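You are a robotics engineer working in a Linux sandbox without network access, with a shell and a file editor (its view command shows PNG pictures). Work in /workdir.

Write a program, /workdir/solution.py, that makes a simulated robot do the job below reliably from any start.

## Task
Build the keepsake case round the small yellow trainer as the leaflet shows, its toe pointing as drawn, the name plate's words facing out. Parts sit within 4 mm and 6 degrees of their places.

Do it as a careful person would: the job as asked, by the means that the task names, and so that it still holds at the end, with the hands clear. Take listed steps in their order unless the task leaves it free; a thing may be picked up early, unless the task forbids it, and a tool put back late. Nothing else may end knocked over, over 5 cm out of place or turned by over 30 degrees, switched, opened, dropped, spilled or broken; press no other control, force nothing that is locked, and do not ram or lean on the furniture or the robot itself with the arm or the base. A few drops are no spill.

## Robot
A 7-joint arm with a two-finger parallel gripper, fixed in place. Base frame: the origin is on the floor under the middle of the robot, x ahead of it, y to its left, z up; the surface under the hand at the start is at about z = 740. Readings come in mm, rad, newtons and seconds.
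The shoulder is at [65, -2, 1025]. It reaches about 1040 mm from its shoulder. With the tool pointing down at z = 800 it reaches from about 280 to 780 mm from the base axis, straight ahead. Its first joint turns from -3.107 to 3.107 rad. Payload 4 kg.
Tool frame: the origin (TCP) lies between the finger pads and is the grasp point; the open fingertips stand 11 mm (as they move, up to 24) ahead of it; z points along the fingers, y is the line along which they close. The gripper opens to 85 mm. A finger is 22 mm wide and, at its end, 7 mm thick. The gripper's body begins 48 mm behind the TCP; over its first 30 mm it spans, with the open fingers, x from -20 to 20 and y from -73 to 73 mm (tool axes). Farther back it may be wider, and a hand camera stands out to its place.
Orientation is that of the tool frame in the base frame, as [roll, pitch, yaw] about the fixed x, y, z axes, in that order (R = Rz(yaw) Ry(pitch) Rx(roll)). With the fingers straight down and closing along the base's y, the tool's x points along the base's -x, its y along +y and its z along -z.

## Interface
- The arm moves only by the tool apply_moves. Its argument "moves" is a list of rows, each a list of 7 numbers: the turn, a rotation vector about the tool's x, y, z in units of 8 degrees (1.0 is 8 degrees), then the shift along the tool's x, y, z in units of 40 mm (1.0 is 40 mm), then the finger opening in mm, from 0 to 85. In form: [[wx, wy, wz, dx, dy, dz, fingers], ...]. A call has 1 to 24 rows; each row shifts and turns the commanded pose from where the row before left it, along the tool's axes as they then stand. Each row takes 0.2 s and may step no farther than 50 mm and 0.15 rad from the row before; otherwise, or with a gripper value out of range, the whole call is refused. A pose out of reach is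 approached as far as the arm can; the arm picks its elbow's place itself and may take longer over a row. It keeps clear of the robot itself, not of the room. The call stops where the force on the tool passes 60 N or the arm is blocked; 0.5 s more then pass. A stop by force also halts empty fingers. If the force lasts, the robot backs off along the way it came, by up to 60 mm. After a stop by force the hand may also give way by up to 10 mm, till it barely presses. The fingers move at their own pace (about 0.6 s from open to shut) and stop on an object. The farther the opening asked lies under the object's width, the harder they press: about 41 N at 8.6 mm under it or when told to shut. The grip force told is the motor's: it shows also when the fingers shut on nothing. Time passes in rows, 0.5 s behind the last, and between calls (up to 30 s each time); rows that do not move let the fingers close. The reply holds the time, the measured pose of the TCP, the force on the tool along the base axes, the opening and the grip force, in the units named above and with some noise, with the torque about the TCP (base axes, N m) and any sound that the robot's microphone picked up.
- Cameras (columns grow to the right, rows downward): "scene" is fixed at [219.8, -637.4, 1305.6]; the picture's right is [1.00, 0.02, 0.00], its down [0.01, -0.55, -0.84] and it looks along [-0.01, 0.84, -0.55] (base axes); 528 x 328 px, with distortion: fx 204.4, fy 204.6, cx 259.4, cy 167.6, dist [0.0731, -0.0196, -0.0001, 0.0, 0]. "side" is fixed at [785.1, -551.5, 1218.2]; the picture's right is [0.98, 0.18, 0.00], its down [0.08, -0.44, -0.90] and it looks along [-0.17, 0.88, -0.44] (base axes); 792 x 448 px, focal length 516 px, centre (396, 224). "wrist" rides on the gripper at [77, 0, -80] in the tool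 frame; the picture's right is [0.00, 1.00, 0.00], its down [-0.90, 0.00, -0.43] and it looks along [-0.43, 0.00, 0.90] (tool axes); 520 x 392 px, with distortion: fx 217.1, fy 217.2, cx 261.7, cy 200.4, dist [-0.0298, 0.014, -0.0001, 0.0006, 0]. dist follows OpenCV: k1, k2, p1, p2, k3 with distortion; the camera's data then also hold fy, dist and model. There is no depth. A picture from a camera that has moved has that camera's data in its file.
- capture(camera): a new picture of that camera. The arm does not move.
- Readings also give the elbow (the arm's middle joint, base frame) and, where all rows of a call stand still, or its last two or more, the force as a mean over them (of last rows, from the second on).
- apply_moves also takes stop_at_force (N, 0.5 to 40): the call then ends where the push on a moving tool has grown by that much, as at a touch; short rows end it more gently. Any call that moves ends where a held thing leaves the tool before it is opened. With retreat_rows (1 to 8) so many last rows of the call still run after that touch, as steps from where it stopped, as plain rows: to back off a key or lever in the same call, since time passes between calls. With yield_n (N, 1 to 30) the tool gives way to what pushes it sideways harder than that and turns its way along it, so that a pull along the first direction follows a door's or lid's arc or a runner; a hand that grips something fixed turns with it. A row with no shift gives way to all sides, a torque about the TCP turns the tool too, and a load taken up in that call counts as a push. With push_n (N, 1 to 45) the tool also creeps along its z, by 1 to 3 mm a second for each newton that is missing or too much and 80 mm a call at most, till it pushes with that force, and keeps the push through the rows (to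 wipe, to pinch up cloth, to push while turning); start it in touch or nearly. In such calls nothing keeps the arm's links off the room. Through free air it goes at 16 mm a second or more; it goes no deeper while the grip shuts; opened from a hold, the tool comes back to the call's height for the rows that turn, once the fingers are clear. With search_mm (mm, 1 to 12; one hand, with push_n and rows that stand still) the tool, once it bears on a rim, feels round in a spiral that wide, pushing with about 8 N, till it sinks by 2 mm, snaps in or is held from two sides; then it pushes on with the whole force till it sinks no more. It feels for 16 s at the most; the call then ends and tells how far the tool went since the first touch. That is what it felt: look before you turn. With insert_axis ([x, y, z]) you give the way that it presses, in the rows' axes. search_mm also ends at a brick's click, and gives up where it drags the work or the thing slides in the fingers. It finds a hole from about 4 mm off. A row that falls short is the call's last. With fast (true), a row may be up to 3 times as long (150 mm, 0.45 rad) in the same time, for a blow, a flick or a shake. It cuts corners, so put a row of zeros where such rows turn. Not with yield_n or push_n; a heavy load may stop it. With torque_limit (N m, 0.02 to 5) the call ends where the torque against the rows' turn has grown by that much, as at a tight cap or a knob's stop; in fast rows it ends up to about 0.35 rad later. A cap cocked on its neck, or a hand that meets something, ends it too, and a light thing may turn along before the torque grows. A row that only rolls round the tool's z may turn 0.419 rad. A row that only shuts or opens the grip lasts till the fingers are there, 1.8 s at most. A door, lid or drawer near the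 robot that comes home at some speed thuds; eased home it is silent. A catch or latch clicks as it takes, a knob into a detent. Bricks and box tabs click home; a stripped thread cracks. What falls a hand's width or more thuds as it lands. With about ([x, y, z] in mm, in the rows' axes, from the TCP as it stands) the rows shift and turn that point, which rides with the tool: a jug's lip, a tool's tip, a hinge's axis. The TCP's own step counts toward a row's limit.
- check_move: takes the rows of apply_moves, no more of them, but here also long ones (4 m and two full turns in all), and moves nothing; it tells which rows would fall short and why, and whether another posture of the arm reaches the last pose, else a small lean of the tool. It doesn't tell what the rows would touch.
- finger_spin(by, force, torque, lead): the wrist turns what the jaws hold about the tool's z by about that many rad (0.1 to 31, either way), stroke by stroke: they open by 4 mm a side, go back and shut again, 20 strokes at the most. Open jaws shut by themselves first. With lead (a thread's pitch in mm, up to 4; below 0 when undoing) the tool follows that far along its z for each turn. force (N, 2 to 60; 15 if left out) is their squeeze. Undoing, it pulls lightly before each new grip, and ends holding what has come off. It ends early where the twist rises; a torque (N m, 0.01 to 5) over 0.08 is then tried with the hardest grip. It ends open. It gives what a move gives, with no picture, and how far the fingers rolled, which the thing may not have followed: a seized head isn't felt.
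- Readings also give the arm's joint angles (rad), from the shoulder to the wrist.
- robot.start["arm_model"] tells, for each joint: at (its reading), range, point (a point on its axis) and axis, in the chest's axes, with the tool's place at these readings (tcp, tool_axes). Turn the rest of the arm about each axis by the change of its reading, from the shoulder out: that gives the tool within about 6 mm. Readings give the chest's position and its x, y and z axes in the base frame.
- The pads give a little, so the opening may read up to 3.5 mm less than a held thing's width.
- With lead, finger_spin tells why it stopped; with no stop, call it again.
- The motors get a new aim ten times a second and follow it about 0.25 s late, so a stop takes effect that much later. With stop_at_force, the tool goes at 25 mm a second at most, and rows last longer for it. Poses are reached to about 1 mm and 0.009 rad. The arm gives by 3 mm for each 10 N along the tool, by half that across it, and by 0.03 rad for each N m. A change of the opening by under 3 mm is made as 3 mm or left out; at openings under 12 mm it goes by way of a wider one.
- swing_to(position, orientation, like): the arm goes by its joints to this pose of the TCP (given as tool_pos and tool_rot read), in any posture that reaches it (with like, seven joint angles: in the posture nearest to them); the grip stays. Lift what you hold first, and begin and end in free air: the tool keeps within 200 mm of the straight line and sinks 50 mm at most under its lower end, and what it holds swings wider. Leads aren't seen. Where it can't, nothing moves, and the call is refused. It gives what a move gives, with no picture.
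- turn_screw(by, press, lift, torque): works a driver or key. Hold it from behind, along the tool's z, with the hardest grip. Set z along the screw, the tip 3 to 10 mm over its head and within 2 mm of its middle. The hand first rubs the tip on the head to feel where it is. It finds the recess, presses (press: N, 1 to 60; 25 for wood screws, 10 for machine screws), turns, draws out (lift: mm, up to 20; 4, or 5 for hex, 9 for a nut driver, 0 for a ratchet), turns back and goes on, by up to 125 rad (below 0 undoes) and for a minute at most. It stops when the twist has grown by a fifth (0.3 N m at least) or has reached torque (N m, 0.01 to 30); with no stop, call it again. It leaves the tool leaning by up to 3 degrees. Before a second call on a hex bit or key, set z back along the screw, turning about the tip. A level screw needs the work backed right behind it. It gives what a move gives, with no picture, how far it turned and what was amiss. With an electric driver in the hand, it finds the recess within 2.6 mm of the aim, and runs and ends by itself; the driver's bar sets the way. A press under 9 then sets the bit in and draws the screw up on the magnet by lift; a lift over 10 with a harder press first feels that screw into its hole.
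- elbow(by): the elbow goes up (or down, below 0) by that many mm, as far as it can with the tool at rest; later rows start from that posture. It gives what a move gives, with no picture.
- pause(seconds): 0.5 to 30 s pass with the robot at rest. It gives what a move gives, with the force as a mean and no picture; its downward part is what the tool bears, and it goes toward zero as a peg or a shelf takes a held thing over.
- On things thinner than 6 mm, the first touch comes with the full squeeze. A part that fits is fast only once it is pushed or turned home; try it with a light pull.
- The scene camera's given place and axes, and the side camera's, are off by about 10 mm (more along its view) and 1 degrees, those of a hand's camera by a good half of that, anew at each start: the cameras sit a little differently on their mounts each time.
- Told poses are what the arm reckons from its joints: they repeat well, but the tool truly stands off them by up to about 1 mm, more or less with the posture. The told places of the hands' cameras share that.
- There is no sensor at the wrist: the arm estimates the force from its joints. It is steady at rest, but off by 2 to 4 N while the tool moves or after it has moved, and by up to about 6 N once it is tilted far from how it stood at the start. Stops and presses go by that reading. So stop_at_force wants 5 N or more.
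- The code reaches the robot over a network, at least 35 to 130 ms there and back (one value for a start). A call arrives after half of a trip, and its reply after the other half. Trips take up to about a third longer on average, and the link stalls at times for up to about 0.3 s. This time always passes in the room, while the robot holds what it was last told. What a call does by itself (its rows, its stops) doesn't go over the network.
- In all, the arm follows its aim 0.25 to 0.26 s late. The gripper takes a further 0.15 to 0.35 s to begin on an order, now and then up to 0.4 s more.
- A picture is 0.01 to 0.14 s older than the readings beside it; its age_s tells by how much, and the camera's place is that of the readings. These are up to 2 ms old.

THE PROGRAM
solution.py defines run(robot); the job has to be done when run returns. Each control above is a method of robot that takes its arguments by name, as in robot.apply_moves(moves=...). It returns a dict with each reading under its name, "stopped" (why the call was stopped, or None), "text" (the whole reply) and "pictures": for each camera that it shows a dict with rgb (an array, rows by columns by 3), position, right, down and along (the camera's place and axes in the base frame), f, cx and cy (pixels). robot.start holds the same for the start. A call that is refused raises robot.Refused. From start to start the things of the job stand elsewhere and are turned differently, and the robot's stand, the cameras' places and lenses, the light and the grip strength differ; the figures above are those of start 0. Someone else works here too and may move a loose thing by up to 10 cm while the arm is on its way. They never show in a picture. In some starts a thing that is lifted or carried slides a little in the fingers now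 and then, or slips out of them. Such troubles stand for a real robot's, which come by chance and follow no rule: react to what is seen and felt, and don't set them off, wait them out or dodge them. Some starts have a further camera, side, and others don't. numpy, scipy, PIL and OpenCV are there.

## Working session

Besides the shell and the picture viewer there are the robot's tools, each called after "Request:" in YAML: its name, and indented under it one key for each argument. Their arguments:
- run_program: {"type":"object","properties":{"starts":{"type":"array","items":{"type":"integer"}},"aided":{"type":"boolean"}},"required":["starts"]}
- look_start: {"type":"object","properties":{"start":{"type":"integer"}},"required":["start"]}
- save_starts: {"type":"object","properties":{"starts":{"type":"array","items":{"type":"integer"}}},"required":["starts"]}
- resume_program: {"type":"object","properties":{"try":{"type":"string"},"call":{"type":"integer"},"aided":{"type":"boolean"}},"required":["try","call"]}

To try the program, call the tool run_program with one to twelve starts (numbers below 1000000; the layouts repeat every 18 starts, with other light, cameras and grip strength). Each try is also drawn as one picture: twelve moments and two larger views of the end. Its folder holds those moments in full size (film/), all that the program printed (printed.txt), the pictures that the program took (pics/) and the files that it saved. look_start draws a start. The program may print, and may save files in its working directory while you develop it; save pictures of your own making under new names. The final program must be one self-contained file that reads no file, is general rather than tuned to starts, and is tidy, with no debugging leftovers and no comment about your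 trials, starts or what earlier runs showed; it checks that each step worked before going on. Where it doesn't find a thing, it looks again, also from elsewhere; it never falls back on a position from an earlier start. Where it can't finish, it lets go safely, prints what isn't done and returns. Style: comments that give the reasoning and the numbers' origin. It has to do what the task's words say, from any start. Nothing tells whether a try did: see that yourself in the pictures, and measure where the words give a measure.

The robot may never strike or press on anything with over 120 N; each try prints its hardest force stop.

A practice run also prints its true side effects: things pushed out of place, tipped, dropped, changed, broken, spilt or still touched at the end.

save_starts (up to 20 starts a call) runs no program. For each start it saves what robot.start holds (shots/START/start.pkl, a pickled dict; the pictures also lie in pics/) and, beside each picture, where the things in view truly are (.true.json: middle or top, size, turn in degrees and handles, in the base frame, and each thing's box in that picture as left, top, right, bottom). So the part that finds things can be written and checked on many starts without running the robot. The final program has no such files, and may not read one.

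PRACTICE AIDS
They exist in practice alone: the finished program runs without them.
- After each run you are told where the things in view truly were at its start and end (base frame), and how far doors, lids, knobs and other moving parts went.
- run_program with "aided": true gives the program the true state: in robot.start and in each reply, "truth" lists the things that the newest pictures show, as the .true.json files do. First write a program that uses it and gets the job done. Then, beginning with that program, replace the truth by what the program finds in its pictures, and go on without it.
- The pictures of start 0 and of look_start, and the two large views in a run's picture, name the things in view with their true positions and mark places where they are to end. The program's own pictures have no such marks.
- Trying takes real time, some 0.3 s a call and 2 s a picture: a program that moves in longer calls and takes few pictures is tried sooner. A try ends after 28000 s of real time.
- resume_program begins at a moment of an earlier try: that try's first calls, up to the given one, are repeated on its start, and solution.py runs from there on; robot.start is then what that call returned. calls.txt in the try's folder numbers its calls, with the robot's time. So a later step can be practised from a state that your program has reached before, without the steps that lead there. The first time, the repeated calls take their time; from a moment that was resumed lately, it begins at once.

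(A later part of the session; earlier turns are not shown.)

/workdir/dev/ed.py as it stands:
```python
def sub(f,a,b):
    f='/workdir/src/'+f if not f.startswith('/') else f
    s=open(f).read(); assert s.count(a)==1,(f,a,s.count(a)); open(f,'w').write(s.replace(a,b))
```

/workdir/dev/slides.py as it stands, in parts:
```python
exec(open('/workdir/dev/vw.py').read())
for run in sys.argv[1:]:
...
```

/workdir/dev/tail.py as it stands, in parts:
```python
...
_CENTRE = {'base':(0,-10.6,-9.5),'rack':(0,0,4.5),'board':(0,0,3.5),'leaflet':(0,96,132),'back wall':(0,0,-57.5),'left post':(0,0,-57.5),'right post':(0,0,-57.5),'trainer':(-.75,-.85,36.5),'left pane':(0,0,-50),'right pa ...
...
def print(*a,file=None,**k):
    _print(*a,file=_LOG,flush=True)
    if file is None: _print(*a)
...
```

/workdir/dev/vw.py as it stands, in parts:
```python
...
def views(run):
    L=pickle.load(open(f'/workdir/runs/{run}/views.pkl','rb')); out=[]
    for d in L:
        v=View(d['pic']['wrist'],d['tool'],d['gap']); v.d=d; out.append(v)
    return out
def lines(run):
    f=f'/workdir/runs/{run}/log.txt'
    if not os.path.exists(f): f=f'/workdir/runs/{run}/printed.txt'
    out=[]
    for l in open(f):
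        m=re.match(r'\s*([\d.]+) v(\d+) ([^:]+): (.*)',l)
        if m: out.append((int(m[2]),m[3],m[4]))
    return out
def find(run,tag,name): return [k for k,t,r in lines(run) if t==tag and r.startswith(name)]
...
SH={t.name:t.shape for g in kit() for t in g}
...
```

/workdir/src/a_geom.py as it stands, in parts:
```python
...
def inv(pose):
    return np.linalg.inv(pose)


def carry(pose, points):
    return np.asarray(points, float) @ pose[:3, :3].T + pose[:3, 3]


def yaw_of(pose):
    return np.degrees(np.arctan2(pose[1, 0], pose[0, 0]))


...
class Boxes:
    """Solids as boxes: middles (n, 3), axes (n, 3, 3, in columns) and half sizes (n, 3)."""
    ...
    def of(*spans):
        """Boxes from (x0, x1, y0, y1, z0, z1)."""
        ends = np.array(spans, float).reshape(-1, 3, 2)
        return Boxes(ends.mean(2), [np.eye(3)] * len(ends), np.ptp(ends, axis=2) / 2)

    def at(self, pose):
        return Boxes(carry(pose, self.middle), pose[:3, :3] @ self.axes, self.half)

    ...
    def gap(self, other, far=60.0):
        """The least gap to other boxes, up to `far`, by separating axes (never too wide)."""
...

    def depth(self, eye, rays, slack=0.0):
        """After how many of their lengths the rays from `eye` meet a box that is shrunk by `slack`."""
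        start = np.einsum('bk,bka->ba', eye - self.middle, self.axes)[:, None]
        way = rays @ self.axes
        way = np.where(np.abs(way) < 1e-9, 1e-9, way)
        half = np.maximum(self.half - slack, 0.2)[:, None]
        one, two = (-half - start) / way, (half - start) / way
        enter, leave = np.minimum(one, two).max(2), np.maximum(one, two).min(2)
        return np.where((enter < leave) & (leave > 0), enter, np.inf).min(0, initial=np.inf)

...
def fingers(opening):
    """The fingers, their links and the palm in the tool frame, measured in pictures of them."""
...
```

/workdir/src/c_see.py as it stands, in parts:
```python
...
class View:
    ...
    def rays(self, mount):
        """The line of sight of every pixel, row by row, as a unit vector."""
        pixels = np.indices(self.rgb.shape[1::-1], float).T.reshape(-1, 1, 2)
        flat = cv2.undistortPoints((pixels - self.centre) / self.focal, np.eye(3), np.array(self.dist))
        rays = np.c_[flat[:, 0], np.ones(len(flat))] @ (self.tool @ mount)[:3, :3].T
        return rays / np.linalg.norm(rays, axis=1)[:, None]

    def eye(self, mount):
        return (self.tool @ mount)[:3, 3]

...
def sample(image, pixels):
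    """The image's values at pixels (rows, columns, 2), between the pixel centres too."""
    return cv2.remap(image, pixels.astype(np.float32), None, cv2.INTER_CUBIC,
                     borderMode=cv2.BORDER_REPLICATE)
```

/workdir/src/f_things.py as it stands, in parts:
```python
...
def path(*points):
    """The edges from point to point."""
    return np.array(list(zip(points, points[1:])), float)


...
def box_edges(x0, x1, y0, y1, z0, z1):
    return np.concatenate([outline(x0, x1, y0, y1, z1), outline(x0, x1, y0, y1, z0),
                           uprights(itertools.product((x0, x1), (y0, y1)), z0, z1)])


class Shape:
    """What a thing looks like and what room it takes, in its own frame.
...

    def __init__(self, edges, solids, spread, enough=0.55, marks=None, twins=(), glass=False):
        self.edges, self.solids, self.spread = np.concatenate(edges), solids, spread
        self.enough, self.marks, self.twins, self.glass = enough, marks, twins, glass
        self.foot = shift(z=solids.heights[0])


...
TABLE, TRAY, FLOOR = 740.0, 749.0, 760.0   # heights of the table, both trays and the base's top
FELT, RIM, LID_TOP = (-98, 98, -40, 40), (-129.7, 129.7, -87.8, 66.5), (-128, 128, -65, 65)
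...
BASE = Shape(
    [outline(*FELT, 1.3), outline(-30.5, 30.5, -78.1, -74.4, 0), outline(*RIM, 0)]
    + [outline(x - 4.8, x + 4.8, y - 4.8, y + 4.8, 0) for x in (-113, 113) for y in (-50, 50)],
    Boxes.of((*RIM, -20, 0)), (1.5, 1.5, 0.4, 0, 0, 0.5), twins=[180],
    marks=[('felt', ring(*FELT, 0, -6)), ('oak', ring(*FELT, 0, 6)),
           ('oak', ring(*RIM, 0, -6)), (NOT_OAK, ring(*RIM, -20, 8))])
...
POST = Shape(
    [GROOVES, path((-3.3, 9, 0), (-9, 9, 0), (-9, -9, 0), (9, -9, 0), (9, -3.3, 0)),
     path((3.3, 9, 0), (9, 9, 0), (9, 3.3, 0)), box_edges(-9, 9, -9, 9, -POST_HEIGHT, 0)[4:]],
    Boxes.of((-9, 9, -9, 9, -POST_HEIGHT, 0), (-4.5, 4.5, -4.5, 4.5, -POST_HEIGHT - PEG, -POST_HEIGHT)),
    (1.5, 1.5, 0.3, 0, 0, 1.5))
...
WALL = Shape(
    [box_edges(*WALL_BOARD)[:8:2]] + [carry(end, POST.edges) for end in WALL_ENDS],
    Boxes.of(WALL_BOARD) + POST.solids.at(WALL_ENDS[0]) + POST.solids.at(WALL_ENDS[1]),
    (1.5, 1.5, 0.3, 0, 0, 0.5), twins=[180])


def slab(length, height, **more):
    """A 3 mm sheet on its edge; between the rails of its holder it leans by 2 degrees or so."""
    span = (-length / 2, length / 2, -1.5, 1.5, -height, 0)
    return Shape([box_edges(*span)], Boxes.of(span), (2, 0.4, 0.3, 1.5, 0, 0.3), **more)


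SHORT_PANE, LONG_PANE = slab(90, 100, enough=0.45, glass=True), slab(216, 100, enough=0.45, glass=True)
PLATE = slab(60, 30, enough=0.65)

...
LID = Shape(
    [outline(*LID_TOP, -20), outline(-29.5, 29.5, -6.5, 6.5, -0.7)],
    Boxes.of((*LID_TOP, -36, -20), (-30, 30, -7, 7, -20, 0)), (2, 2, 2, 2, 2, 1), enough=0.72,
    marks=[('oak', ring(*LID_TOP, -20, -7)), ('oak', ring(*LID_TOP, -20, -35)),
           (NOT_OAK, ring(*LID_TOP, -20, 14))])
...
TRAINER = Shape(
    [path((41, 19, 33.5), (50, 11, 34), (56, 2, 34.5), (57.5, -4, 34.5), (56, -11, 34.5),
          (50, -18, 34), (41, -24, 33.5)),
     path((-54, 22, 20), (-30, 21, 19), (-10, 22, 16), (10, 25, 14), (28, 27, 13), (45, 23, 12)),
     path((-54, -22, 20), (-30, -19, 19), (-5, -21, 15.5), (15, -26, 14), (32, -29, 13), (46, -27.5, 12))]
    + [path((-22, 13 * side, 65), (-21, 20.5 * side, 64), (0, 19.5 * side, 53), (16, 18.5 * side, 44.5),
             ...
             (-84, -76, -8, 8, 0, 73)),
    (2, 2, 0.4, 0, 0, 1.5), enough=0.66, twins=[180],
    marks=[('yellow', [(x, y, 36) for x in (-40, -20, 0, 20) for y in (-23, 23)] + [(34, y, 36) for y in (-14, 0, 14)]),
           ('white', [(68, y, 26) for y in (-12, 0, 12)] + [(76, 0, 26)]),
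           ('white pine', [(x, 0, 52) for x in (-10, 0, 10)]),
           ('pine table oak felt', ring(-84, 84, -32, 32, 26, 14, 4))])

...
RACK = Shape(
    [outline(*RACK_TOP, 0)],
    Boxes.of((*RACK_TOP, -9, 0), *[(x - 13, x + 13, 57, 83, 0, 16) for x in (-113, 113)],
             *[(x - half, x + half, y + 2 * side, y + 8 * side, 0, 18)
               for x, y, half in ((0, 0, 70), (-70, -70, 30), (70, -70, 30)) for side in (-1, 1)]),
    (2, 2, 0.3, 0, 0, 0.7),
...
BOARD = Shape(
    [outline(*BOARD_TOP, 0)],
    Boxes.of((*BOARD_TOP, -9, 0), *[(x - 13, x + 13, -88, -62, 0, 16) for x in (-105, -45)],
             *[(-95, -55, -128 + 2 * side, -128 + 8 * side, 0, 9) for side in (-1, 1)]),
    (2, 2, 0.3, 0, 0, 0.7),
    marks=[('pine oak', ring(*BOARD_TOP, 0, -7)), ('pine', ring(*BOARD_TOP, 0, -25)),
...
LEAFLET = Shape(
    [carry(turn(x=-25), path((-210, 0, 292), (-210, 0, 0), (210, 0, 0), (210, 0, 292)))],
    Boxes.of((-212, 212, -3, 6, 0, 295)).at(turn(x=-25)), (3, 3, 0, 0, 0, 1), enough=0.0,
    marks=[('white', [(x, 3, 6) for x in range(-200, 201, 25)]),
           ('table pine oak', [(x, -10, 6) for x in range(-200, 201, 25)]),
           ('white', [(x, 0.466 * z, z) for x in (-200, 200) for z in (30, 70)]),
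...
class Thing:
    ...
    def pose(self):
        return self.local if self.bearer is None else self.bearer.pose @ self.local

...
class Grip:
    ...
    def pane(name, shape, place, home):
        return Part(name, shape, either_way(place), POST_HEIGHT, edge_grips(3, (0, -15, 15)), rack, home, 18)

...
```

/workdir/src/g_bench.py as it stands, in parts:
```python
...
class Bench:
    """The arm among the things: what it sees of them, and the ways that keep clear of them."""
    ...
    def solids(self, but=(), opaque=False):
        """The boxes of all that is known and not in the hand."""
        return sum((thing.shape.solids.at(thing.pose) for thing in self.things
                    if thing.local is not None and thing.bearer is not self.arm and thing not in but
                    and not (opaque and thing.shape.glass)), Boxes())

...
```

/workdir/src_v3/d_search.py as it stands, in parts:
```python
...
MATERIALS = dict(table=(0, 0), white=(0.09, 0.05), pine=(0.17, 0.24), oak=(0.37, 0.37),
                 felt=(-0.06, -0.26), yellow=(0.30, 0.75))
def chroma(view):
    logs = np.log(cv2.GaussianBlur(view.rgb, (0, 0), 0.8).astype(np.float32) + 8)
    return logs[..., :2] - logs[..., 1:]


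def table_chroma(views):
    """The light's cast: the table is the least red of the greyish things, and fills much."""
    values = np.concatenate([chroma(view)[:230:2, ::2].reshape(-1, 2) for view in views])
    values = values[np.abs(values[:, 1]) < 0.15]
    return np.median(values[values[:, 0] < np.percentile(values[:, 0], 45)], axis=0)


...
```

```bash
cd /workdir; cat > src/e_lost.py <<'E'


# --------------------------------------------------------------------------- finding what has fallen

def tinted(colour):
    """A colour as it shows through a pane."""
    return 0.65 * np.array(colour) + (-0.05, 0.02)


class Clues:
    """Where a view shows colours that the known things don't account for.

    `known` are (boxes, their materials). For each material of the part that is sought, `odds`
    tells pixel by pixel how much better that material fits there than what is known (a logarithm).
    """

    def __init__(self, view, mount, cast, known, wanted):
        self.view, self.mount, self.eye = view, mount, view.eye(mount)
        rays, size = view.rays(mount), view.rgb.shape[:2]
        depths = {}
        for boxes, names in known + [(view.in_front, 'hand')]:
            depth = boxes.depth(self.eye, rays, slack=-3 * (names == 'hand')).reshape(size)
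            depths[names] = np.minimum(depths.get(names, np.inf), depth)
        glass = depths.pop('glass', np.inf)
        self.depth = np.min(list(depths.values()), axis=0)
        seen = np.minimum(cv2.GaussianBlur(chroma(view), (0, 0), 0.8) - cast, (1.0, 0.75))

        def around(mask):
            return cv2.dilate(mask.astype(np.uint8), np.ones((5, 5))) > 0

        def like(colour):
            """From 0 to 1. Strong colours vary more with the light, the second ratio twice as much."""
            spread = (0.015 + 0.1 * np.linalg.norm(colour)) * np.array([1, 2])
            return np.exp(-0.5 * (((seen - colour) / spread) ** 2).sum(2))

        def explained(tint):
            glazed, bare = around(glass < self.depth), around(glass >= self.depth)
            return np.max([around(depth == self.depth) * np.maximum(bare * like(tint(colour)),
                                                                    glazed * like(tint(tinted(colour))))
                           for names, depth in depths.items() for name, colour in MATERIALS.items()
                           if name in names], axis=0)

        plain = np.maximum(explained(np.array), 0.15)
        self.odds = np.array([np.log(0.05 + (
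            explained(tinted) if name == 'glass' else
            np.maximum(like(MATERIALS[name]), around(glass < self.depth) * like(tinted(MATERIALS[name])))))
            - np.log(0.05 + plain) for name in wanted], np.float32)

    def score(self, points, normals, kinds):
        """The odds summed over the pixels that a skin covers; a normal is as long as its patch is large."""
        sight = self.eye - points
        distance = np.linalg.norm(sight, axis=-1)
        area = np.maximum((normals * sight).sum(-1), 0) / distance ** 3
        pixels = np.round(self.view.pixels(points, self.mount)).astype(int)
        column, row = np.moveaxis(np.clip(pixels, 0, np.array(self.depth.shape[::-1]) - 1), -1, 0)
        shown = (pixels[..., 0] == column) & (pixels[..., 1] == row) & (distance < self.depth[row, column] + 2)
        return (area * shown * self.odds[kinds, row, column]).sum(-1) * self.view.focal.prod()


def skin(solids, pitch):
    """Points on the faces of boxes, about `pitch` apart, and normals as long as their share of the area."""
    points, normals = [], []
    for middle, axes, half in zip(solids.middle, solids.axes, solids.half):
        counts = np.ceil(2 * half / pitch).astype(int)
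        for way, side in itertools.product(range(3), (-1, 1)):
            ticks = [[side] if k == way else (2 * np.arange(n) + 1) / n - 1 for k, n in enumerate(counts)]
            face = np.array(list(itertools.product(*ticks))) * half @ axes.T + middle
            points += list(face)
            normals += [side * axes[:, way] * 4 * half.prod() / half[way] / len(face)] * len(face)
    points, normals = np.array(points), np.array(normals)
    outer = ~np.array([solids.gap(Boxes([point + 0.5 * normal / np.linalg.norm(normal)], np.eye(3), (0, 0, 0))) < 0
                       for point, normal in zip(points, normals)])
    return points[outer], normals[outer]


def likely_poses(shape, clues, middle, radius, height):
    """The poses, lying any way, in which a shape best covers the clues; the best comes first.

    Thousands of random poses climb uphill in ever smaller steps, and the worse ones drop out.
    """
    random = np.random.default_rng(0)
    centre = shape.solids.middle[0]
    size = np.linalg.norm(np.ptp(shape.edges.reshape(-1, 3), axis=0))

    def scorer(pitch):
        points, normals = skin(shape.solids, pitch)
        kinds = shape.paint(points, normals) if shape.paint else np.zeros(len(points), int)

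        def score(places, turns):
            spots = (points - centre) @ turns.transpose(0, 2, 1) + places[:, None]
            sunk = np.maximum(TABLE - spots[..., 2].min(1), 0)
            return sum(clue.score(spots, normals @ turns.transpose(0, 2, 1), kinds) for clue in clues) - 20 * sunk
        return score

    places = np.r_[middle[:2], TABLE] + random.uniform((-radius, -radius, 0), (radius, radius, height), (200000, 3))
    promise = sum(np.max([clue.score(places[:, None], (clue.eye - places)[:, None], kind)
                          for kind in range(len(clue.odds))], axis=0) for clue in clues)
    places = places[np.argsort(-promise)[:2000]]
    turns = Rotation.random(len(places), random).as_matrix()
    for keep, rounds, stride, pitch in ((2000, 4, 8, 6), (400, 25, 14, 7), (80, 50, 35, 9), (24, 80, 100, 18)):
        score = scorer(size / pitch)
        scores = score(places, turns)
        order = np.argsort(-scores)[:keep]
        places, turns, scores = places[order], turns[order], scores[order]
        for _ in range(rounds):
            steps = random.normal(size=(keep, 6)) * (random.random((keep, 6)) < 0.5) / stride
            moved = places + size * steps[:, :3] / 2, turns @ Rotation.from_rotvec(3 * steps[:, 3:]).as_matrix()
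            tried = score(*moved)
            better = tried > scores
            places[better], turns[better], scores[better] = moved[0][better], moved[1][better], tried[better]
    poses = np.tile(np.eye(4), (len(places), 1, 1))
    poses[:, :3, :3], poses[:, :3, 3] = turns, places - turns @ centre
    order = np.argsort(-scores)
    return poses[order], scores[order]
E
mv src/e_lost.py src/f_zlost.py
cat > /tmp/e.py <<'E'
exec(open('/workdir/dev/ed.py').read())
sub('f_things.py','''    def __init__(self, edges, solids, spread, enough=0.55, marks=None, twins=(), glass=False):
        self.edges, self.solids, self.spread = np.concatenate(edges), solids, spread
        self.enough, self.marks, self.twins, self.glass = enough, marks, twins, glass
''','''    def __init__(self, colours, edges, solids, spread, enough=0.55, marks=None, twins=(), paint=None):
        self.colours, self.paint, self.glass = colours, paint, colours == 'glass'
        self.edges, self.solids, self.spread = np.concatenate(edges), solids, spread
        self.enough, self.marks, self.twins = enough, marks, twins
''')
for n,c in dict(BASE='oak',POST='oak',WALL='oak felt',LID='oak yellow',TRAINER='yellow white',RACK='pine',BOARD='pine',LEAFLET='white oak yellow felt').items():
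    sub('f_things.py','\n%s = Shape(\n    '%n,'\n%s = Shape(\n    %r, '%(n,c))
sub('f_things.py',"def slab(length, height, **more):","def slab(colours, length, height, **more):")
sub('f_things.py',"return Shape([box_edges(*span)]","return Shape(colours, [box_edges(*span)]")
sub('f_things.py',"slab(90, 100, enough=0.45, glass=True), slab(216, 100, enough=0.45, glass=True)","slab('glass', 90, 100, enough=0.45), slab('glass', 216, 100, enough=0.45)")
sub('f_things.py',"PLATE = slab(60, 30, enough=0.65)","PLATE = slab('yellow table', 60, 30, enough=0.65, paint=lambda points, normals: 1 * (\n    (normals[:, 1] < 0) & (np.abs(points[:, 0]) < 27) & (np.abs(points[:, 2] + 11.5) < 9)))")
sub('f_things.py',"(1.5, 1.5, 0.3, 0, 0, 0.5), twins=[180])","(1.5, 1.5, 0.3, 0, 0, 0.5), twins=[180],\n    paint=lambda points, normals: 1 * ((normals[:, 1] < -1e-6) & (np.abs(points[:, 0]) < 104)))")
sub('f_things.py',"(2, 2, 2, 2, 2, 1), enough=0.72,","(2, 2, 2, 2, 2, 1), enough=0.72,\n    paint=lambda points, normals: 1 * (points[:, 2] > -19),")
sub('f_things.py',"(2, 2, 0.4, 0, 0, 1.5), enough=0.66, twins=[180],","(2, 2, 0.4, 0, 0, 1.5), enough=0.66, twins=[180],\n    paint=lambda points, normals: 1 * ((points[:, 2] < 18) | (np.abs(points[:, 0]) > 54)),")
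E
python3 /tmp/e.py
cat > dev/lost.py <<'E'
exec(open('/workdir/dev/vw.py').read())
import ast
def known_of(T):
    K=[(Bench.TOP,'table'),(Boxes.of((*FELT,0,1.3)).at(T['base']),'felt')]
    return K+[(SH[n].solids.at(p),SH[n].colours) for n,p in T.items()]
def cases(pat):
    for r in sorted(glob.glob('/workdir/runs/'+pat)):
        r=os.path.basename(r); V=views(r); L=lines(r); out=[]
        for i,(k,t,x) in enumerate(L):
            if t=='far':
                name=x.split(' [')[0]; drop=np.array(x.split('[')[1].split(']')[0].split(),float)
                tr=ast.literal_eval(x[x.index('(['):]) if '([' in x else None
                nk=[kk for kk,tt,xx in L[i:] if tt=='near' and xx==name]
                out.append(dict(run=r,name=name,drop=drop,truth=tr,far=V[k-3:k+1],near=V[nk[0]-3:nk[0]+1] if nk else None,cast=table_chroma(V[:4])))
        yield r,out
def report(c,pose):
    t=c['truth']; e=np.array(t[0])-carry(pose,_CENTRE[c['name']]); tilt=np.degrees(np.arccos(pose[2,2]))
    return 'e %s tilt %.0f/%d yaw %.0f/%d'%(np.round(e,1),tilt,t[2],yaw_of(pose),t[1])
def overlay(v,m,name,pose,half=110):
    im=v.rgb.copy(); c=v.pixels(carry(pose,SH[name].solids.middle[0]),m).astype(int); im=cv2.resize(im,None,fx=2,fy=2,interpolation=cv2.INTER_CUBIC)
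    for a,b in carry(pose,SH[name].edges):
        P=(v.pixels(np.linspace(a,b,12),m)*2+.5).round().astype(int)
        for p in P: cv2.circle(im,tuple(int(x) for x in p),0,(0,255,0),-1)
    im=cv2.copyMakeBorder(im,600,600,600,600,0); x,y=np.clip(c*2+600,2*half,1500); return cv2.resize(im[y-2*half:y+2*half,x-2*half:x+2*half],(320,320),interpolation=cv2.INTER_AREA)
E
cat > /tmp/t.py <<'E'
exec(open('/workdir/dev/lost.py').read())
ims=[]
for r,C in cases(sys.argv[1]):
    fallen={}
    for c in C:
        if not c['truth'] or c['truth'][0][2]<700: continue
        t0=time.time(); v=c['far'][0]; m=v.d['mount']; T={**v.d['things'],**fallen}; sh=SH[c['name']]
        cl=[Clues(v,m,c['cast'],known_of(T),sh.colours.split()) for v in c['far']]; t1=time.time()
        P,S=likely_poses(sh,cl,c['drop'],280,140); t2=time.time()
        s='%s %-10s far %5.0f %s'%(r[4:],c['name'],S[0],report(c,P[0]))
        if c['near']:
            cl=[Clues(v,m,c['cast'],known_of(T),sh.colours.split()) for v in c['near']]
            P,S=likely_poses(sh,cl,np.array(c['truth'][0]),60,140); s+=' | near %5.0f %s'%(S[0],report(c,P[0]))
        fallen[c['name']]=P[0]
        print(s,'%.0f+%.0fs'%(t1-t0,t2-t1),flush=True)
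E
(OMP_NUM_THREADS=1 python3 /tmp/t.py '018_*' > /tmp/a.txt 2>&1 &  OMP_NUM_THREADS=1 timeout 550 python3 /tmp/t.py '020_start1*' > /tmp/b.txt 2>&1; wait) & sleep 500; cat /tmp/a.txt /tmp/b.txt | sed 's/  */ /g'
```

```text
start1 right post far 2103 e [-0.5 0.1 -3.1] tilt 1/0 yaw -112/65 | near 6604 e [ 0.1 -0.3 -0.3] tilt 1/0 yaw 152/65 7+2s
start1 trainer far 9673 e [234.2 55.8 -15.2] tilt 151/96 yaw 131/28 | near 11668 e [ -5. -1. -16.2] tilt 80/96 yaw 15/28 8+5s
start10 back wall far 10969 e [-0.5 1.5 -4.7] tilt 106/100 yaw -143/-143 | near 22898 e [-2.1 -1.2 -3.9] tilt 100/100 yaw -144/-143 8+3s
start10 right post far 669 e [ 4.8 -10.7 4.7] tilt 78/80 yaw 22/25 | near 1807 e [ 0.4 -0.2 5.7] tilt 94/80 yaw 25/25 7+2s
start10 name plate far 3643 e [ 0.8 0.2 -3.1] tilt 89/90 yaw 29/-151 | near 6836 e [ 0.4 0. -2.7] tilt 88/90 yaw 29/-151 6+2s
start11 back wall far 11730 e [ -2.3 -1.1 -12.1] tilt 179/0 yaw -135/45 | near 29764 e [ 1.2 1.6 -0.2] tilt 1/0 yaw 44/45 7+3s
start11 right post far 2577 e [-1.9 0.8 -2.1] tilt 0/0 yaw 141/36 | near 7457 e [-1.5 1.6 -2.6] tilt 1/0 yaw -42/36 7+2s
start11 name plate far 1061 e [-3.4 -1. 4.3] tilt 121/90 yaw -53/123 | near 2547 e [-13.6 -9.1 5.3] tilt 53/90 yaw -56/123 7+3s
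start13 back wall far 19147 e [-0.6 0.3 -2.2] tilt 98/98 yaw -44/-44 | near 34010 e [-11. -12.1 3.1] tilt 78/98 yaw 136/-44 6+2s
start13 left post far 3231 e [ 0.6 -1.1 -1.7] tilt 100/97 yaw 110/129 | near 7219 e [ 0.1 -1. -0.4] tilt 97/97 yaw -79/129 7+2s
start13 trainer far 9860 e [ 213.8 6.6 -102. ] tilt 138/97 yaw -47/-29 | near 16655 e [ -1.9 3.6 -15.2] tilt 76/97 yaw -27/-29 6+4s
start13 lid far 38548 e [-3.2 -3.1 -4.2] tilt 7/4 yaw 112/-68 | near 77788 e [-3.5 -3.3 -3.6] tilt 5/4 yaw -67/-68 8+3s
start20 back wall far 21564 e [-3.9 3.2 -8.4] tilt 156/21 yaw -139/41 | near 65346 e [-1.3 -0.7 2.4] tilt 21/21 yaw 41/41 8+2s
start20 right post far 2765 e [ 0.8 -0.5 -1.8] tilt 89/90 yaw -82/-83 | near 6906 e [ 0.2 -0.5 0. ] tilt 89/90 yaw 80/-83 7+2s
start20 name plate far 31 e [ 241.1 -311.3 -89.3] tilt 149/35 yaw -129/-32 | near 799 e [ 3. 7.5 15.8] tilt 15/35 yaw 148/-32 6+3s
start22 back wall far 11577 e [ 1.7 -1.7 -6.8] tilt 95/86 yaw 41/42 | near 16038 e [ 11. -13.4 9.1] tilt 119/86 yaw -138/42 8+4s
start22 left post far 1857 e [ -0.4 -0.1 -13. ] tilt 180/0 yaw 166/-14 | near 7136 e [-0.2 -0. -0.6] tilt 0/0 yaw -18/-14 8+3s
start22 trainer far 13067 e [166.9 194.9 -79.2] tilt 151/27 yaw -46/46 | near 4996 e [-31.7 -38.6 32.2] tilt 30/27 yaw 51/46 8+5s
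start5 back wall far 40487 e [-1.2 -0.8 0.1] tilt 89/91 yaw 130/130 | near 99974 e [-0.6 -0.7 -2.1] tilt 91/91 yaw 130/130 8+3s
start5 left post far 3843 e [-0. -1. -1.4] tilt 87/84 yaw -34/138 | near 7587 e [-0.1 -0.3 -0.5] tilt 84/84 yaw -40/138 8+2s
start5 lid far 55067 e [-6.5 0.6 -3.9] tilt 21/20 yaw -56/-57 | near 132355 e [-2.2 0.1 -6.3] tilt 21/20 yaw 122/-57 8+3s
start6 back wall far 37224 e [0. 0. 1.] tilt 47/47 yaw 66/66 | near 45535 e [31.5 14.4 43.4] tilt 46/47 yaw 58/66 8+3s
start6 right post far 3080 e [ 0.9 -0.8 -1.6] tilt 92/90 yaw -65/-56 | near 6537 e [-0.4 -1. -2.5] tilt 91/90 yaw -87/-56 8+2s
start6 name plate far 3085 e [-0.4 -0.3 1.6] tilt 101/98 yaw 178/177 | near 5785 e [-0. -0.7 0.9] tilt 80/98 yaw -1/177 6+2s
start1 left pane far 156 e [-281.4 -115.9 -0.7] tilt 102/60 yaw -145/93 | near 91 e [-23.6 -24.2 133.2] tilt 91/60 yaw 98/93 10+3s
start1 right pane far 1620 e [-281.2 -28.6 -119.1] tilt 82/95 yaw -149/50 | near 2641 e [ 44.6 -37.7 13.6] tilt 88/95 yaw 136/50 9+2s
start1 long pane far 4894 e [-1.7 18.3 67.2] tilt 23/30 yaw -154/23 | near 2250 e [-20.1 63.6 122.6] tilt 145/30 yaw -158/23 9+2s
start1 name plate far 321 e [ -22.5 -186.8 -20.5] tilt 47/90 yaw 44/-128 | near 1340 e [ 2.5 -1.2 6.4] tilt 128/90 yaw 51/-128 7+2s
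start10 left pane far 7617 e [ 1.1 2.9 -4.6] tilt 59/120 yaw 132/-51 | near 27946 e [-0.6 2.6 -6.9] tilt 119/120 yaw 133/-51 7+3s
start10 right pane far 4327 e [-4. 4.6 -0.2] tilt 83/90 yaw -130/45 | near 15145 e [ 1.8 -2. 0.1] tilt 86/90 yaw 44/45 9+3s
start10 long pane far 8981 e [ 2.5 0.2 22.8] tilt 116/74 yaw -161/19 | near 19405 e [ 23.6 -43.7 23.1] tilt 107/74 yaw -153/19 8+2s
start10 name plate far 77 e [ -5.2 -35. 30.6] tilt 88/90 yaw -57/-83 | near 414 e [ -0.4 -43.8 16.3] tilt 93/90 yaw -165/-83 7+2s
start11 right pane far 7024 e [-1.4 -1.5 13.2] tilt 96/95 yaw 73/72 | near 15328 e [-0.3 -0.8 12.6] tilt 84/95 yaw -106/72 7+2s
start11 long pane far 95 e [-316.8 -184.8 -99.8] tilt 55/13 yaw 91/48 | near 1348 e [21. 43.7 17.3] tilt 11/13 yaw 49/48 7+2s
start11 name plate far 2538 e [-0.3 -0.8 -0.7] tilt 90/90 yaw -145/35 | near 5359 e [ 0.3 -0.7 -0.7] tilt 91/90 yaw -146/35 7+3s
start13 left pane far 6495 e [-1.1 1.9 1. ] tilt 107/70 yaw 41/43 | near 14514 e [-0. 0.3 -2.5] tilt 67/70 yaw 43/43 9+3s
start13 right pane far 6399 e [ 5.1 -11. 1.9] tilt 46/58 yaw 36/38 | near 13122 e [ 14.4 -22.5 15.4] tilt 48/58 yaw 36/38 8+3s
start13 long pane far 13496 e [-1.1 -0.3 -3.4] tilt 28/26 yaw -65/115 | near 34014 e [-3.1 7.7 6.3] tilt 27/26 yaw 115/115 10+3s
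start13 name plate far 2334 e [-1.3 -0. -1.1] tilt 90/90 yaw 137/-39 | near 4810 e [-1.3 0.1 -1.5] tilt 89/90 yaw 139/-39 9+3s
```

```bash
cd /workdir; cat >> dev/lost.py <<'E'
def oddsim(cl,k=None):
    o=cl.odds.max(0) if k is None else cl.odds[k]
    im=cl.view.rgb.astype(float)*.6; im[...,0]+=np.clip(o,0,2)*90; im[...,2]+=np.clip(-o,0,1.5)*25
    return np.clip(im,0,255).astype(np.uint8)
E
cat > /tmp/t2.py <<'E'
exec(open('/workdir/dev/lost.py').read())
ims=[]
for pat,name,key,i in [('018_start1','trainer','far',1),('018_start11','name plate','near',1),('018_start20','name plate','near',0),('018_start22','back wall','near',1),('020_start1','left pane','far',1),('020_start11','long pane','near',2),('020_start11','right pane','near',1),('020_start10','left pane','near',2),('020_start1','name plate','near',2)]:
  for r,C in cases(pat):
    c=[c for c in C if c['name']==name][0]; v=c[key][i]
    cl=Clues(v,v.d['mount'],c['cast'],known_of(v.d['things']),SH[name].colours.split()); ims.append(oddsim(cl)[:330])
    ims.append(v.rgb[:330,100:420])
M=np.vstack([np.hstack(ims[i:i+6]) for i in(0,6,12)]); cv2.imwrite('/tmp/m.png',cv2.resize(M[...,::-1],None,fx=.78,fy=.78,interpolation=cv2.INTER_AREA))
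E
python3 /tmp/t2.py
```

```text
(no output)
```

View /tmp/m.png

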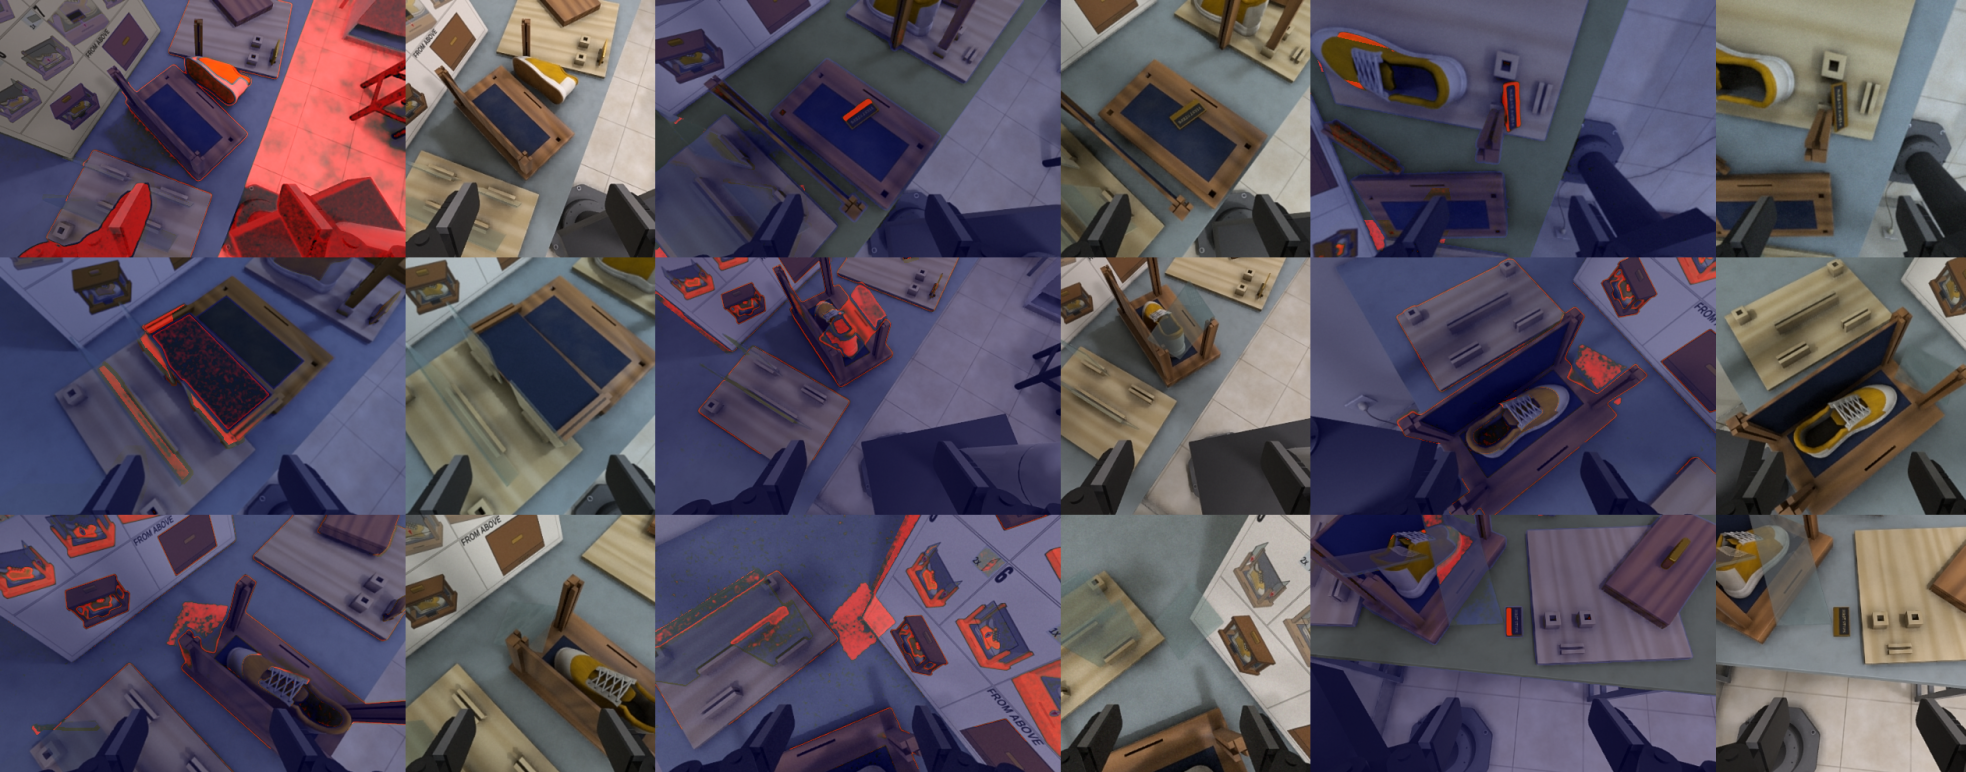

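```bash
cd /workdir; cat > /tmp/g.py <<'E'
exec(open('/workdir/dev/lost.py').read())
for run in ['020_start1','020_start13','020_start20','020_start10']:
    V=views(run); cast=table_chroma(V[:4]); acc={}
    ks=[4,6]+find(run,'located','back wall')[:1]+[k for k,t,x in lines(run) if t=='placed'][:4]
    for k in ks:
        v=V[k]; m=V[-1].d['mount']; T=v.d['things']; rays=v.rays(m); eye=v.eye(m)
        G={'table':Bench.TOP,'hand':fingers(v.opening).at(v.tool)}
        for n,p in T.items(): G[n]=SH[n].solids.at(p)
        G['felt']=Boxes.of((*FELT,0,1.3)).at(T['base']); G['wfelt']=Boxes.of((-102,102,-2.3,0,-100,-4)).at(T['back wall'])
        D=np.array([b.depth(eye,rays) for b in G.values()]); own=D.argmin(0).reshape(392,520)
        c=cv2.GaussianBlur(chroma(v),(0,0),1.)-cast; I=cv2.GaussianBlur(v.image,(0,0),1.).mean(2)
        for i,n in enumerate(G):
            mask=cv2.erode((own==i).astype(np.uint8),np.ones((5,5)))>0
            if n=='table': mask&=c[...,0]<.04
            acc.setdefault({'back wall':'base','left post':'base','right post':'base','lid':'base','wfelt':'felt','rack':'board'}.get(n,n),[]).append(np.c_[c[mask],I[mask]])
    print(run,cast)
    for n in('table','base','felt','board'):
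        x=np.concatenate(acc[n]); s=''
        for lo,hi in((0,18),(18,28),(28,40),(40,60),(60,90),(90,130),(130,255)):
            y=x[(x[:,2]>=lo)&(x[:,2]<hi)]
            if len(y)>300: s+=' I%d(%.2f %.2f)'%(np.median(y[:,2]),*np.median(y[:,:2],0))
        print('  ',n,s)
    k=find(run,'located','name plate')[0]; v=V[k]; P=V[k+1].d['things']['name plate']; m=v.d['mount']
    print('   plate side',carry(inv(P),v.eye(m))[1].round(), ' '.join('z%d(%.2f %.2f I%d)'%(z,*np.median(sample(chroma(v),p)[0],0)-cast,np.median(sample(v.image,p))) for z in(-1,-4,-11,-18,-20) for p in [v.pixels(carry(P,[[(x,-1.5,z) for x in range(-20,21,2)]]),m)]))
E
python3 /tmp/g.py
```

```text
020_start1 [-0.04 -0.02]
   table  I15(-0.06 -0.93) I22(-0.15 -1.01) I37(0.04 0.07) I52(0.03 0.06) I74(0.01 0.03) I113(0.00 -0.01) I136(-0.00 -0.01)
   base  I14(0.48 0.35) I23(0.42 0.44) I33(0.39 0.41) I51(0.36 0.36) I76(0.36 0.35) I103(0.34 0.29) I131(0.29 0.25)
   felt  I7(0.11 -0.02) I25(-0.02 -0.30) I35(-0.05 -0.33) I46(-0.05 -0.32) I79(0.25 0.09) I99(0.35 0.34)
   board  I53(0.22 0.33) I81(0.18 0.26) I109(0.17 0.25) I143(0.16 0.23)
   plate side -176.0 z-1(0.28 0.59 I67) z-4(0.25 0.39 I22) z-11(0.14 0.16 I58) z-18(0.30 0.48 I30) z-20(0.30 0.51 I58)
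020_start13 [-0.02  0.02]
   table  I14(-0.07 -0.92) I21(-0.13 -0.95) I37(0.03 0.07) I53(0.02 0.03) I79(0.00 0.00) I105(0.01 -0.00) I136(0.01 -0.00)
   base  I15(0.43 0.42) I22(0.41 0.43) I34(0.38 0.39) I52(0.35 0.34) I75(0.35 0.32) I97(0.34 0.30)
   felt  I10(0.05 -0.18) I25(-0.05 -0.32) I34(-0.05 -0.32) I43(-0.03 -0.30) I66(0.35 0.34)
   board  I37(0.24 0.37) I52(0.20 0.31) I77(0.19 0.27) I106(0.18 0.26) I138(0.16 0.22)
   plate side -156.0 z-1(0.29 0.61 I43) z-4(0.25 0.42 I21) z-11(0.13 0.23 I44) z-18(0.28 0.43 I25) z-20(0.28 0.43 I37)
020_start20 [-0.14 -0.08]
   table  I22(0.03 0.06) I55(0.01 0.01) I81(0.00 0.01) I105(-0.00 -0.01) I133(0.00 -0.01)
   base  I12(0.43 0.41) I23(0.41 0.43) I34(0.39 0.41) I52(0.36 0.35) I76(0.36 0.36) I94(0.35 0.34)
   felt  I14(-0.07 -0.35) I24(-0.11 -0.36) I34(-0.07 -0.33) I42(-0.05 -0.31) I65(0.36 0.35) I110(0.11 0.07)
   board  I22(0.16 0.18) I36(0.24 0.37) I51(0.16 0.25) I79(0.18 0.25) I107(0.17 0.24) I134(0.16 0.23)
   plate side -184.0 z-1(0.29 0.58 I49) z-4(0.24 0.39 I27) z-11(0.14 0.18 I44) z-18(0.26 0.34 I29) z-20(0.27 0.38 I41)
020_start10 [-0.06 -0.01]
   table  I16(-0.06 -0.92) I22(-0.14 -0.97) I33(-0.14 -0.94) I53(0.02 0.03) I80(0.01 0.02) I116(-0.00 -0.00) I142(-0.00 -0.01)
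   base  I13(0.45 0.40) I22(0.41 0.44) I34(0.39 0.42) I49(0.37 0.41) I79(0.37 0.37) I99(0.36 0.36) I136(0.23 0.16)
   felt  I15(-0.07 -0.30) I20(-0.07 -0.30) I34(-0.05 -0.31) I45(-0.05 -0.31) I75(0.24 0.12)
   board  I24(0.21 0.27) I35(0.19 0.22) I50(0.19 0.29) I78(0.18 0.27) I109(0.17 0.25) I152(0.16 0.22)
   plate side -185.0 z-1(0.30 0.62 I67) z-4(0.26 0.41 I27) z-11(0.13 0.16 I53) z-18(0.30 0.48 I27) z-20(0.30 0.52 I53)
```

```bash
cd /workdir; cat > src/f_zlost.py <<'E'


# --------------------------------------------------------------------------- finding what has fallen

def tinted(colour, panes):
    """A colour as it shows through a number of panes, each of which pulls it towards blue-green."""
    return (-0.14, 0.06) + 0.68 ** panes * (np.array(colour) - (-0.14, 0.06))


class Clues:
    """Where a view shows colours that the known things don't account for.

    `known` are (boxes, their materials). For each material that is `wanted`, `odds` tells pixel by
    pixel how much better it fits there than what is known, as a logarithm.
    """

    def __init__(self, view, mount, cast, known, wanted):
        self.view, self.mount, self.eye = view, mount, view.eye(mount)
        rays, size = view.rays(mount)[::2, ::2], view.rgb.shape[1::-1]
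        depths = {}
        for boxes, names in known + [(view.in_front, 'mixed')]:
            depth = boxes.depth(self.eye, rays.reshape(-1, 3), slack=-7 * (names == 'mixed'))
            depth = cv2.resize(depth.reshape(rays.shape[:2]), size, interpolation=cv2.INTER_NEAREST)
            depths[names] = np.minimum(depths.get(names, np.inf), depth)
        glass = depths.pop('glass', np.inf)
        self.depth = np.min(list(depths.values()), axis=0)
        seen = np.minimum(cv2.GaussianBlur(chroma(view), (0, 0), 0.8) - cast, (1.0, 0.75))

        def around(mask):
            return cv2.dilate(mask.astype(np.uint8), np.ones((5, 5))) > 0

        def like(one, two):
            """From 0 to 1, for a range of colours. Strong ones vary more, the second ratio twice as much."""
            spread = (0.012 + 0.06 * np.linalg.norm(two)) * np.array([1, 2])
            off, way = (seen - one) / spread, (two - one) / spread + 1e-6
            return np.exp(-0.5 * ((off - np.clip(off @ way / (way @ way), 0, 1)[..., None] * way) ** 2).sum(2))

        glazed, bare = around(glass < self.depth), around(glass >= self.depth)

        def shows(name, panes=0):
            """Whether a material shows, through the known panes and `panes` more."""
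            colour = np.array(MATERIALS[name])
            plain = like(tinted(colour, 0.6), tinted(colour, 1.6)) if panes else like(0.75 * colour, 1.2 * colour)
            return np.maximum(bare * plain, glazed * like(tinted(colour, 1.5 * panes), tinted(colour, 1.4 + 1.5 * panes)))

        zones = {name: np.any([around(depth == self.depth) for names, depth in depths.items() if name in names], axis=0)
                 for name in MATERIALS if any(name in names for names in depths)}
        usual = np.max([zone * shows(name) for name, zone in zones.items()], axis=0).clip(0.15)
        odds = [np.max([zone * shows(name, 1) for name, zone in zones.items()], axis=0) if sought == 'glass'
                else shows(sought) for sought in wanted]
        self.odds = np.log((0.05 + np.array(odds, np.float32)) / (0.05 + usual)).astype(np.float32)
        # Nothing is gained on things of many colours. Glass isn't told from the blend along a rim.
        mixed = around(depths['mixed'] == self.depth)
        self.odds[:, mixed] = self.odds[:, mixed].clip(max=0)
        if wanted == ['glass']:
            self.odds[:, mixed | (sum(around(depth == self.depth) for depth in depths.values()) > 1)] = 0
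        self.odds[:, view.image.mean(2) < 14] = 0

    def blurred(self, width):
        """A copy in which the odds are a mean over about `width` mm at the table."""
        clues = copy.copy(self)
        pixels = 0.4 * width * self.view.focal[0] / (self.eye[2] - TABLE)
        clues.odds = np.array([cv2.GaussianBlur(odds, (0, 0), pixels) for odds in self.odds])
        return clues

    def score(self, points, normals, kinds):
        """The odds summed over the pixels that a skin covers; a normal is as long as its patch is large."""
        sight = self.eye - points
        distance = np.linalg.norm(sight, axis=-1)
        area = np.maximum((normals * sight).sum(-1), 0) / distance ** 3
        pixels = np.round(self.view.pixels(points, self.mount)).astype(int)
        column, row = np.moveaxis(np.clip(pixels, 0, np.array(self.depth.shape[::-1]) - 1), -1, 0)
        shown = (pixels[..., 0] == column) & (pixels[..., 1] == row) & (distance < self.depth[row, column] + 2)
        return (area * shown * self.odds[kinds, row, column]).sum(-1) * self.view.focal.prod()


def skin(solids, pitch):
    """Points on the faces of boxes, about `pitch` apart, and normals as long as their share of the area."""
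    points, normals = [], []
    for middle, axes, half in zip(solids.middle, solids.axes, solids.half):
        counts = np.ceil(2 * half / pitch).astype(int)
        for way, side in itertools.product(range(3), (-1, 1)):
            ticks = [[side] if k == way else (2 * np.arange(n) + 1) / n - 1 for k, n in enumerate(counts)]
            face = np.array(list(itertools.product(*ticks))) * half @ axes.T + middle
            points += list(face)
            normals += [side * axes[:, way] * 4 * half.prod() / half[way] / len(face)] * len(face)
    points, normals = np.array(points), np.array(normals)
    outer = ~solids.contain(points + 0.5 * normals / np.linalg.norm(normals, axis=1)[:, None])
    return points[outer], normals[outer]


def likely_poses(shape, clues, middle, radius, height):
    """The poses, lying any way, in which a shape best covers the clues; the best comes first.

    Thousands of random poses climb uphill in ever smaller steps, and the worse ones drop out.
    """
    random = np.random.default_rng(0)
    corners = shape.edges.reshape(-1, 3)
    centre, size = (corners.min(0) + corners.max(0)) / 2, np.linalg.norm(np.ptp(corners, axis=0))
    places = np.r_[middle[:2], TABLE] + random.uniform((-radius, -radius, 0), (radius, radius, height), (200000, 3))
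    promise = sum(np.max([clue.score(places[:, None], (clue.eye - places)[:, None], kind)
                          for kind in range(len(clue.odds))], axis=0)
                  for clue in (clue.blurred(size / 8) for clue in clues))
    places = places[np.argsort(-promise)[:8000:2]]
    turns = Rotation.random(len(places), random).as_matrix()
    flips = Rotation.create_group('O').as_matrix()
    for keep, rounds, fine in ((4000, 2, 5), (600, 30, 7), (150, 70, 11), (40, 150, 22)):
        points, normals = skin(shape.solids, size / fine)
        kinds = shape.paint(points, normals) if shape.paint else 0
        soft = [clue.blurred(size / fine) for clue in clues]

        def score(places, turns):
            spots = (points - centre) @ turns.transpose(0, 2, 1) + places[:, None]
            sunk = np.maximum(TABLE - spots[..., 2].min(1), 0)
            return sum(clue.score(spots, normals @ turns.transpose(0, 2, 1), kinds) for clue in soft) - size * sunk

        scores = score(places, turns)
        order = np.argsort(-scores)[:keep]
        places, turns, scores = places[order], turns[order], scores[order]
        for _ in range(rounds):
            # A step moves some of the freedoms, by little or much; now and then it turns the shape over.
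            steps = random.normal(size=(keep, 6)) * (random.random((keep, 6)) < 0.5) * random.lognormal(size=(keep, 1))
            moved = places + steps[:, :3] * size / fine / 5
            turned = turns @ Rotation.from_rotvec(steps[:, 3:] / fine).as_matrix()
            over = random.random(keep) < 0.15
            moved[over], turned[over] = places[over], turns[over] @ flips[random.integers(24, size=over.sum())]
            tried = score(moved, turned)
            better = tried > scores
            places[better], turns[better], scores[better] = moved[better], turned[better], tried[better]
    poses = np.tile(np.eye(4), (len(places), 1, 1))
    poses[:, :3, :3], poses[:, :3, 3] = turns, places - turns @ centre
    order = np.argsort(-scores)
    return poses[order], scores[order]
E
cat > /tmp/e.py <<'E'
exec(open('/workdir/dev/ed.py').read())
sub('a_geom.py','''    def depth(self,''','''    def contain(self, points):
        return (np.abs((points - self.middle[:, None]) @ self.axes) < self.half[:, None]).all(2).any(0)

    def depth(self,''')
sub('c_see.py','''        """The line of sight of every pixel, row by row, as a unit vector."""''','''        """The line of sight of every pixel, as a unit vector."""''')
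sub('c_see.py','''return rays / np.linalg.norm(rays, axis=1)[:, None]''','''return (rays / np.linalg.norm(rays, axis=1)[:, None]).reshape(self.rgb.shape)''')
sub('f_things.py',"'yellow table'","'yellow pine'")
sub('f_things.py',"'yellow white', ","'yellow', ")
sub('f_things.py',"""
    paint=lambda points, normals: 1 * ((points[:, 2] < 18) | (np.abs(points[:, 0]) > 54)),""","")
sub('/workdir/dev/lost.py',"K=[(Bench.TOP,'table')","K=[(Bench.TOP,'table white')")
sub('/workdir/dev/lost.py',"SH[n].colours) for","'mixed' if n in('trainer','leaflet') else SH[n].colours) for")
E
python3 /tmp/e.py; python3 /tmp/t2.py
```

```text
(no output)
```

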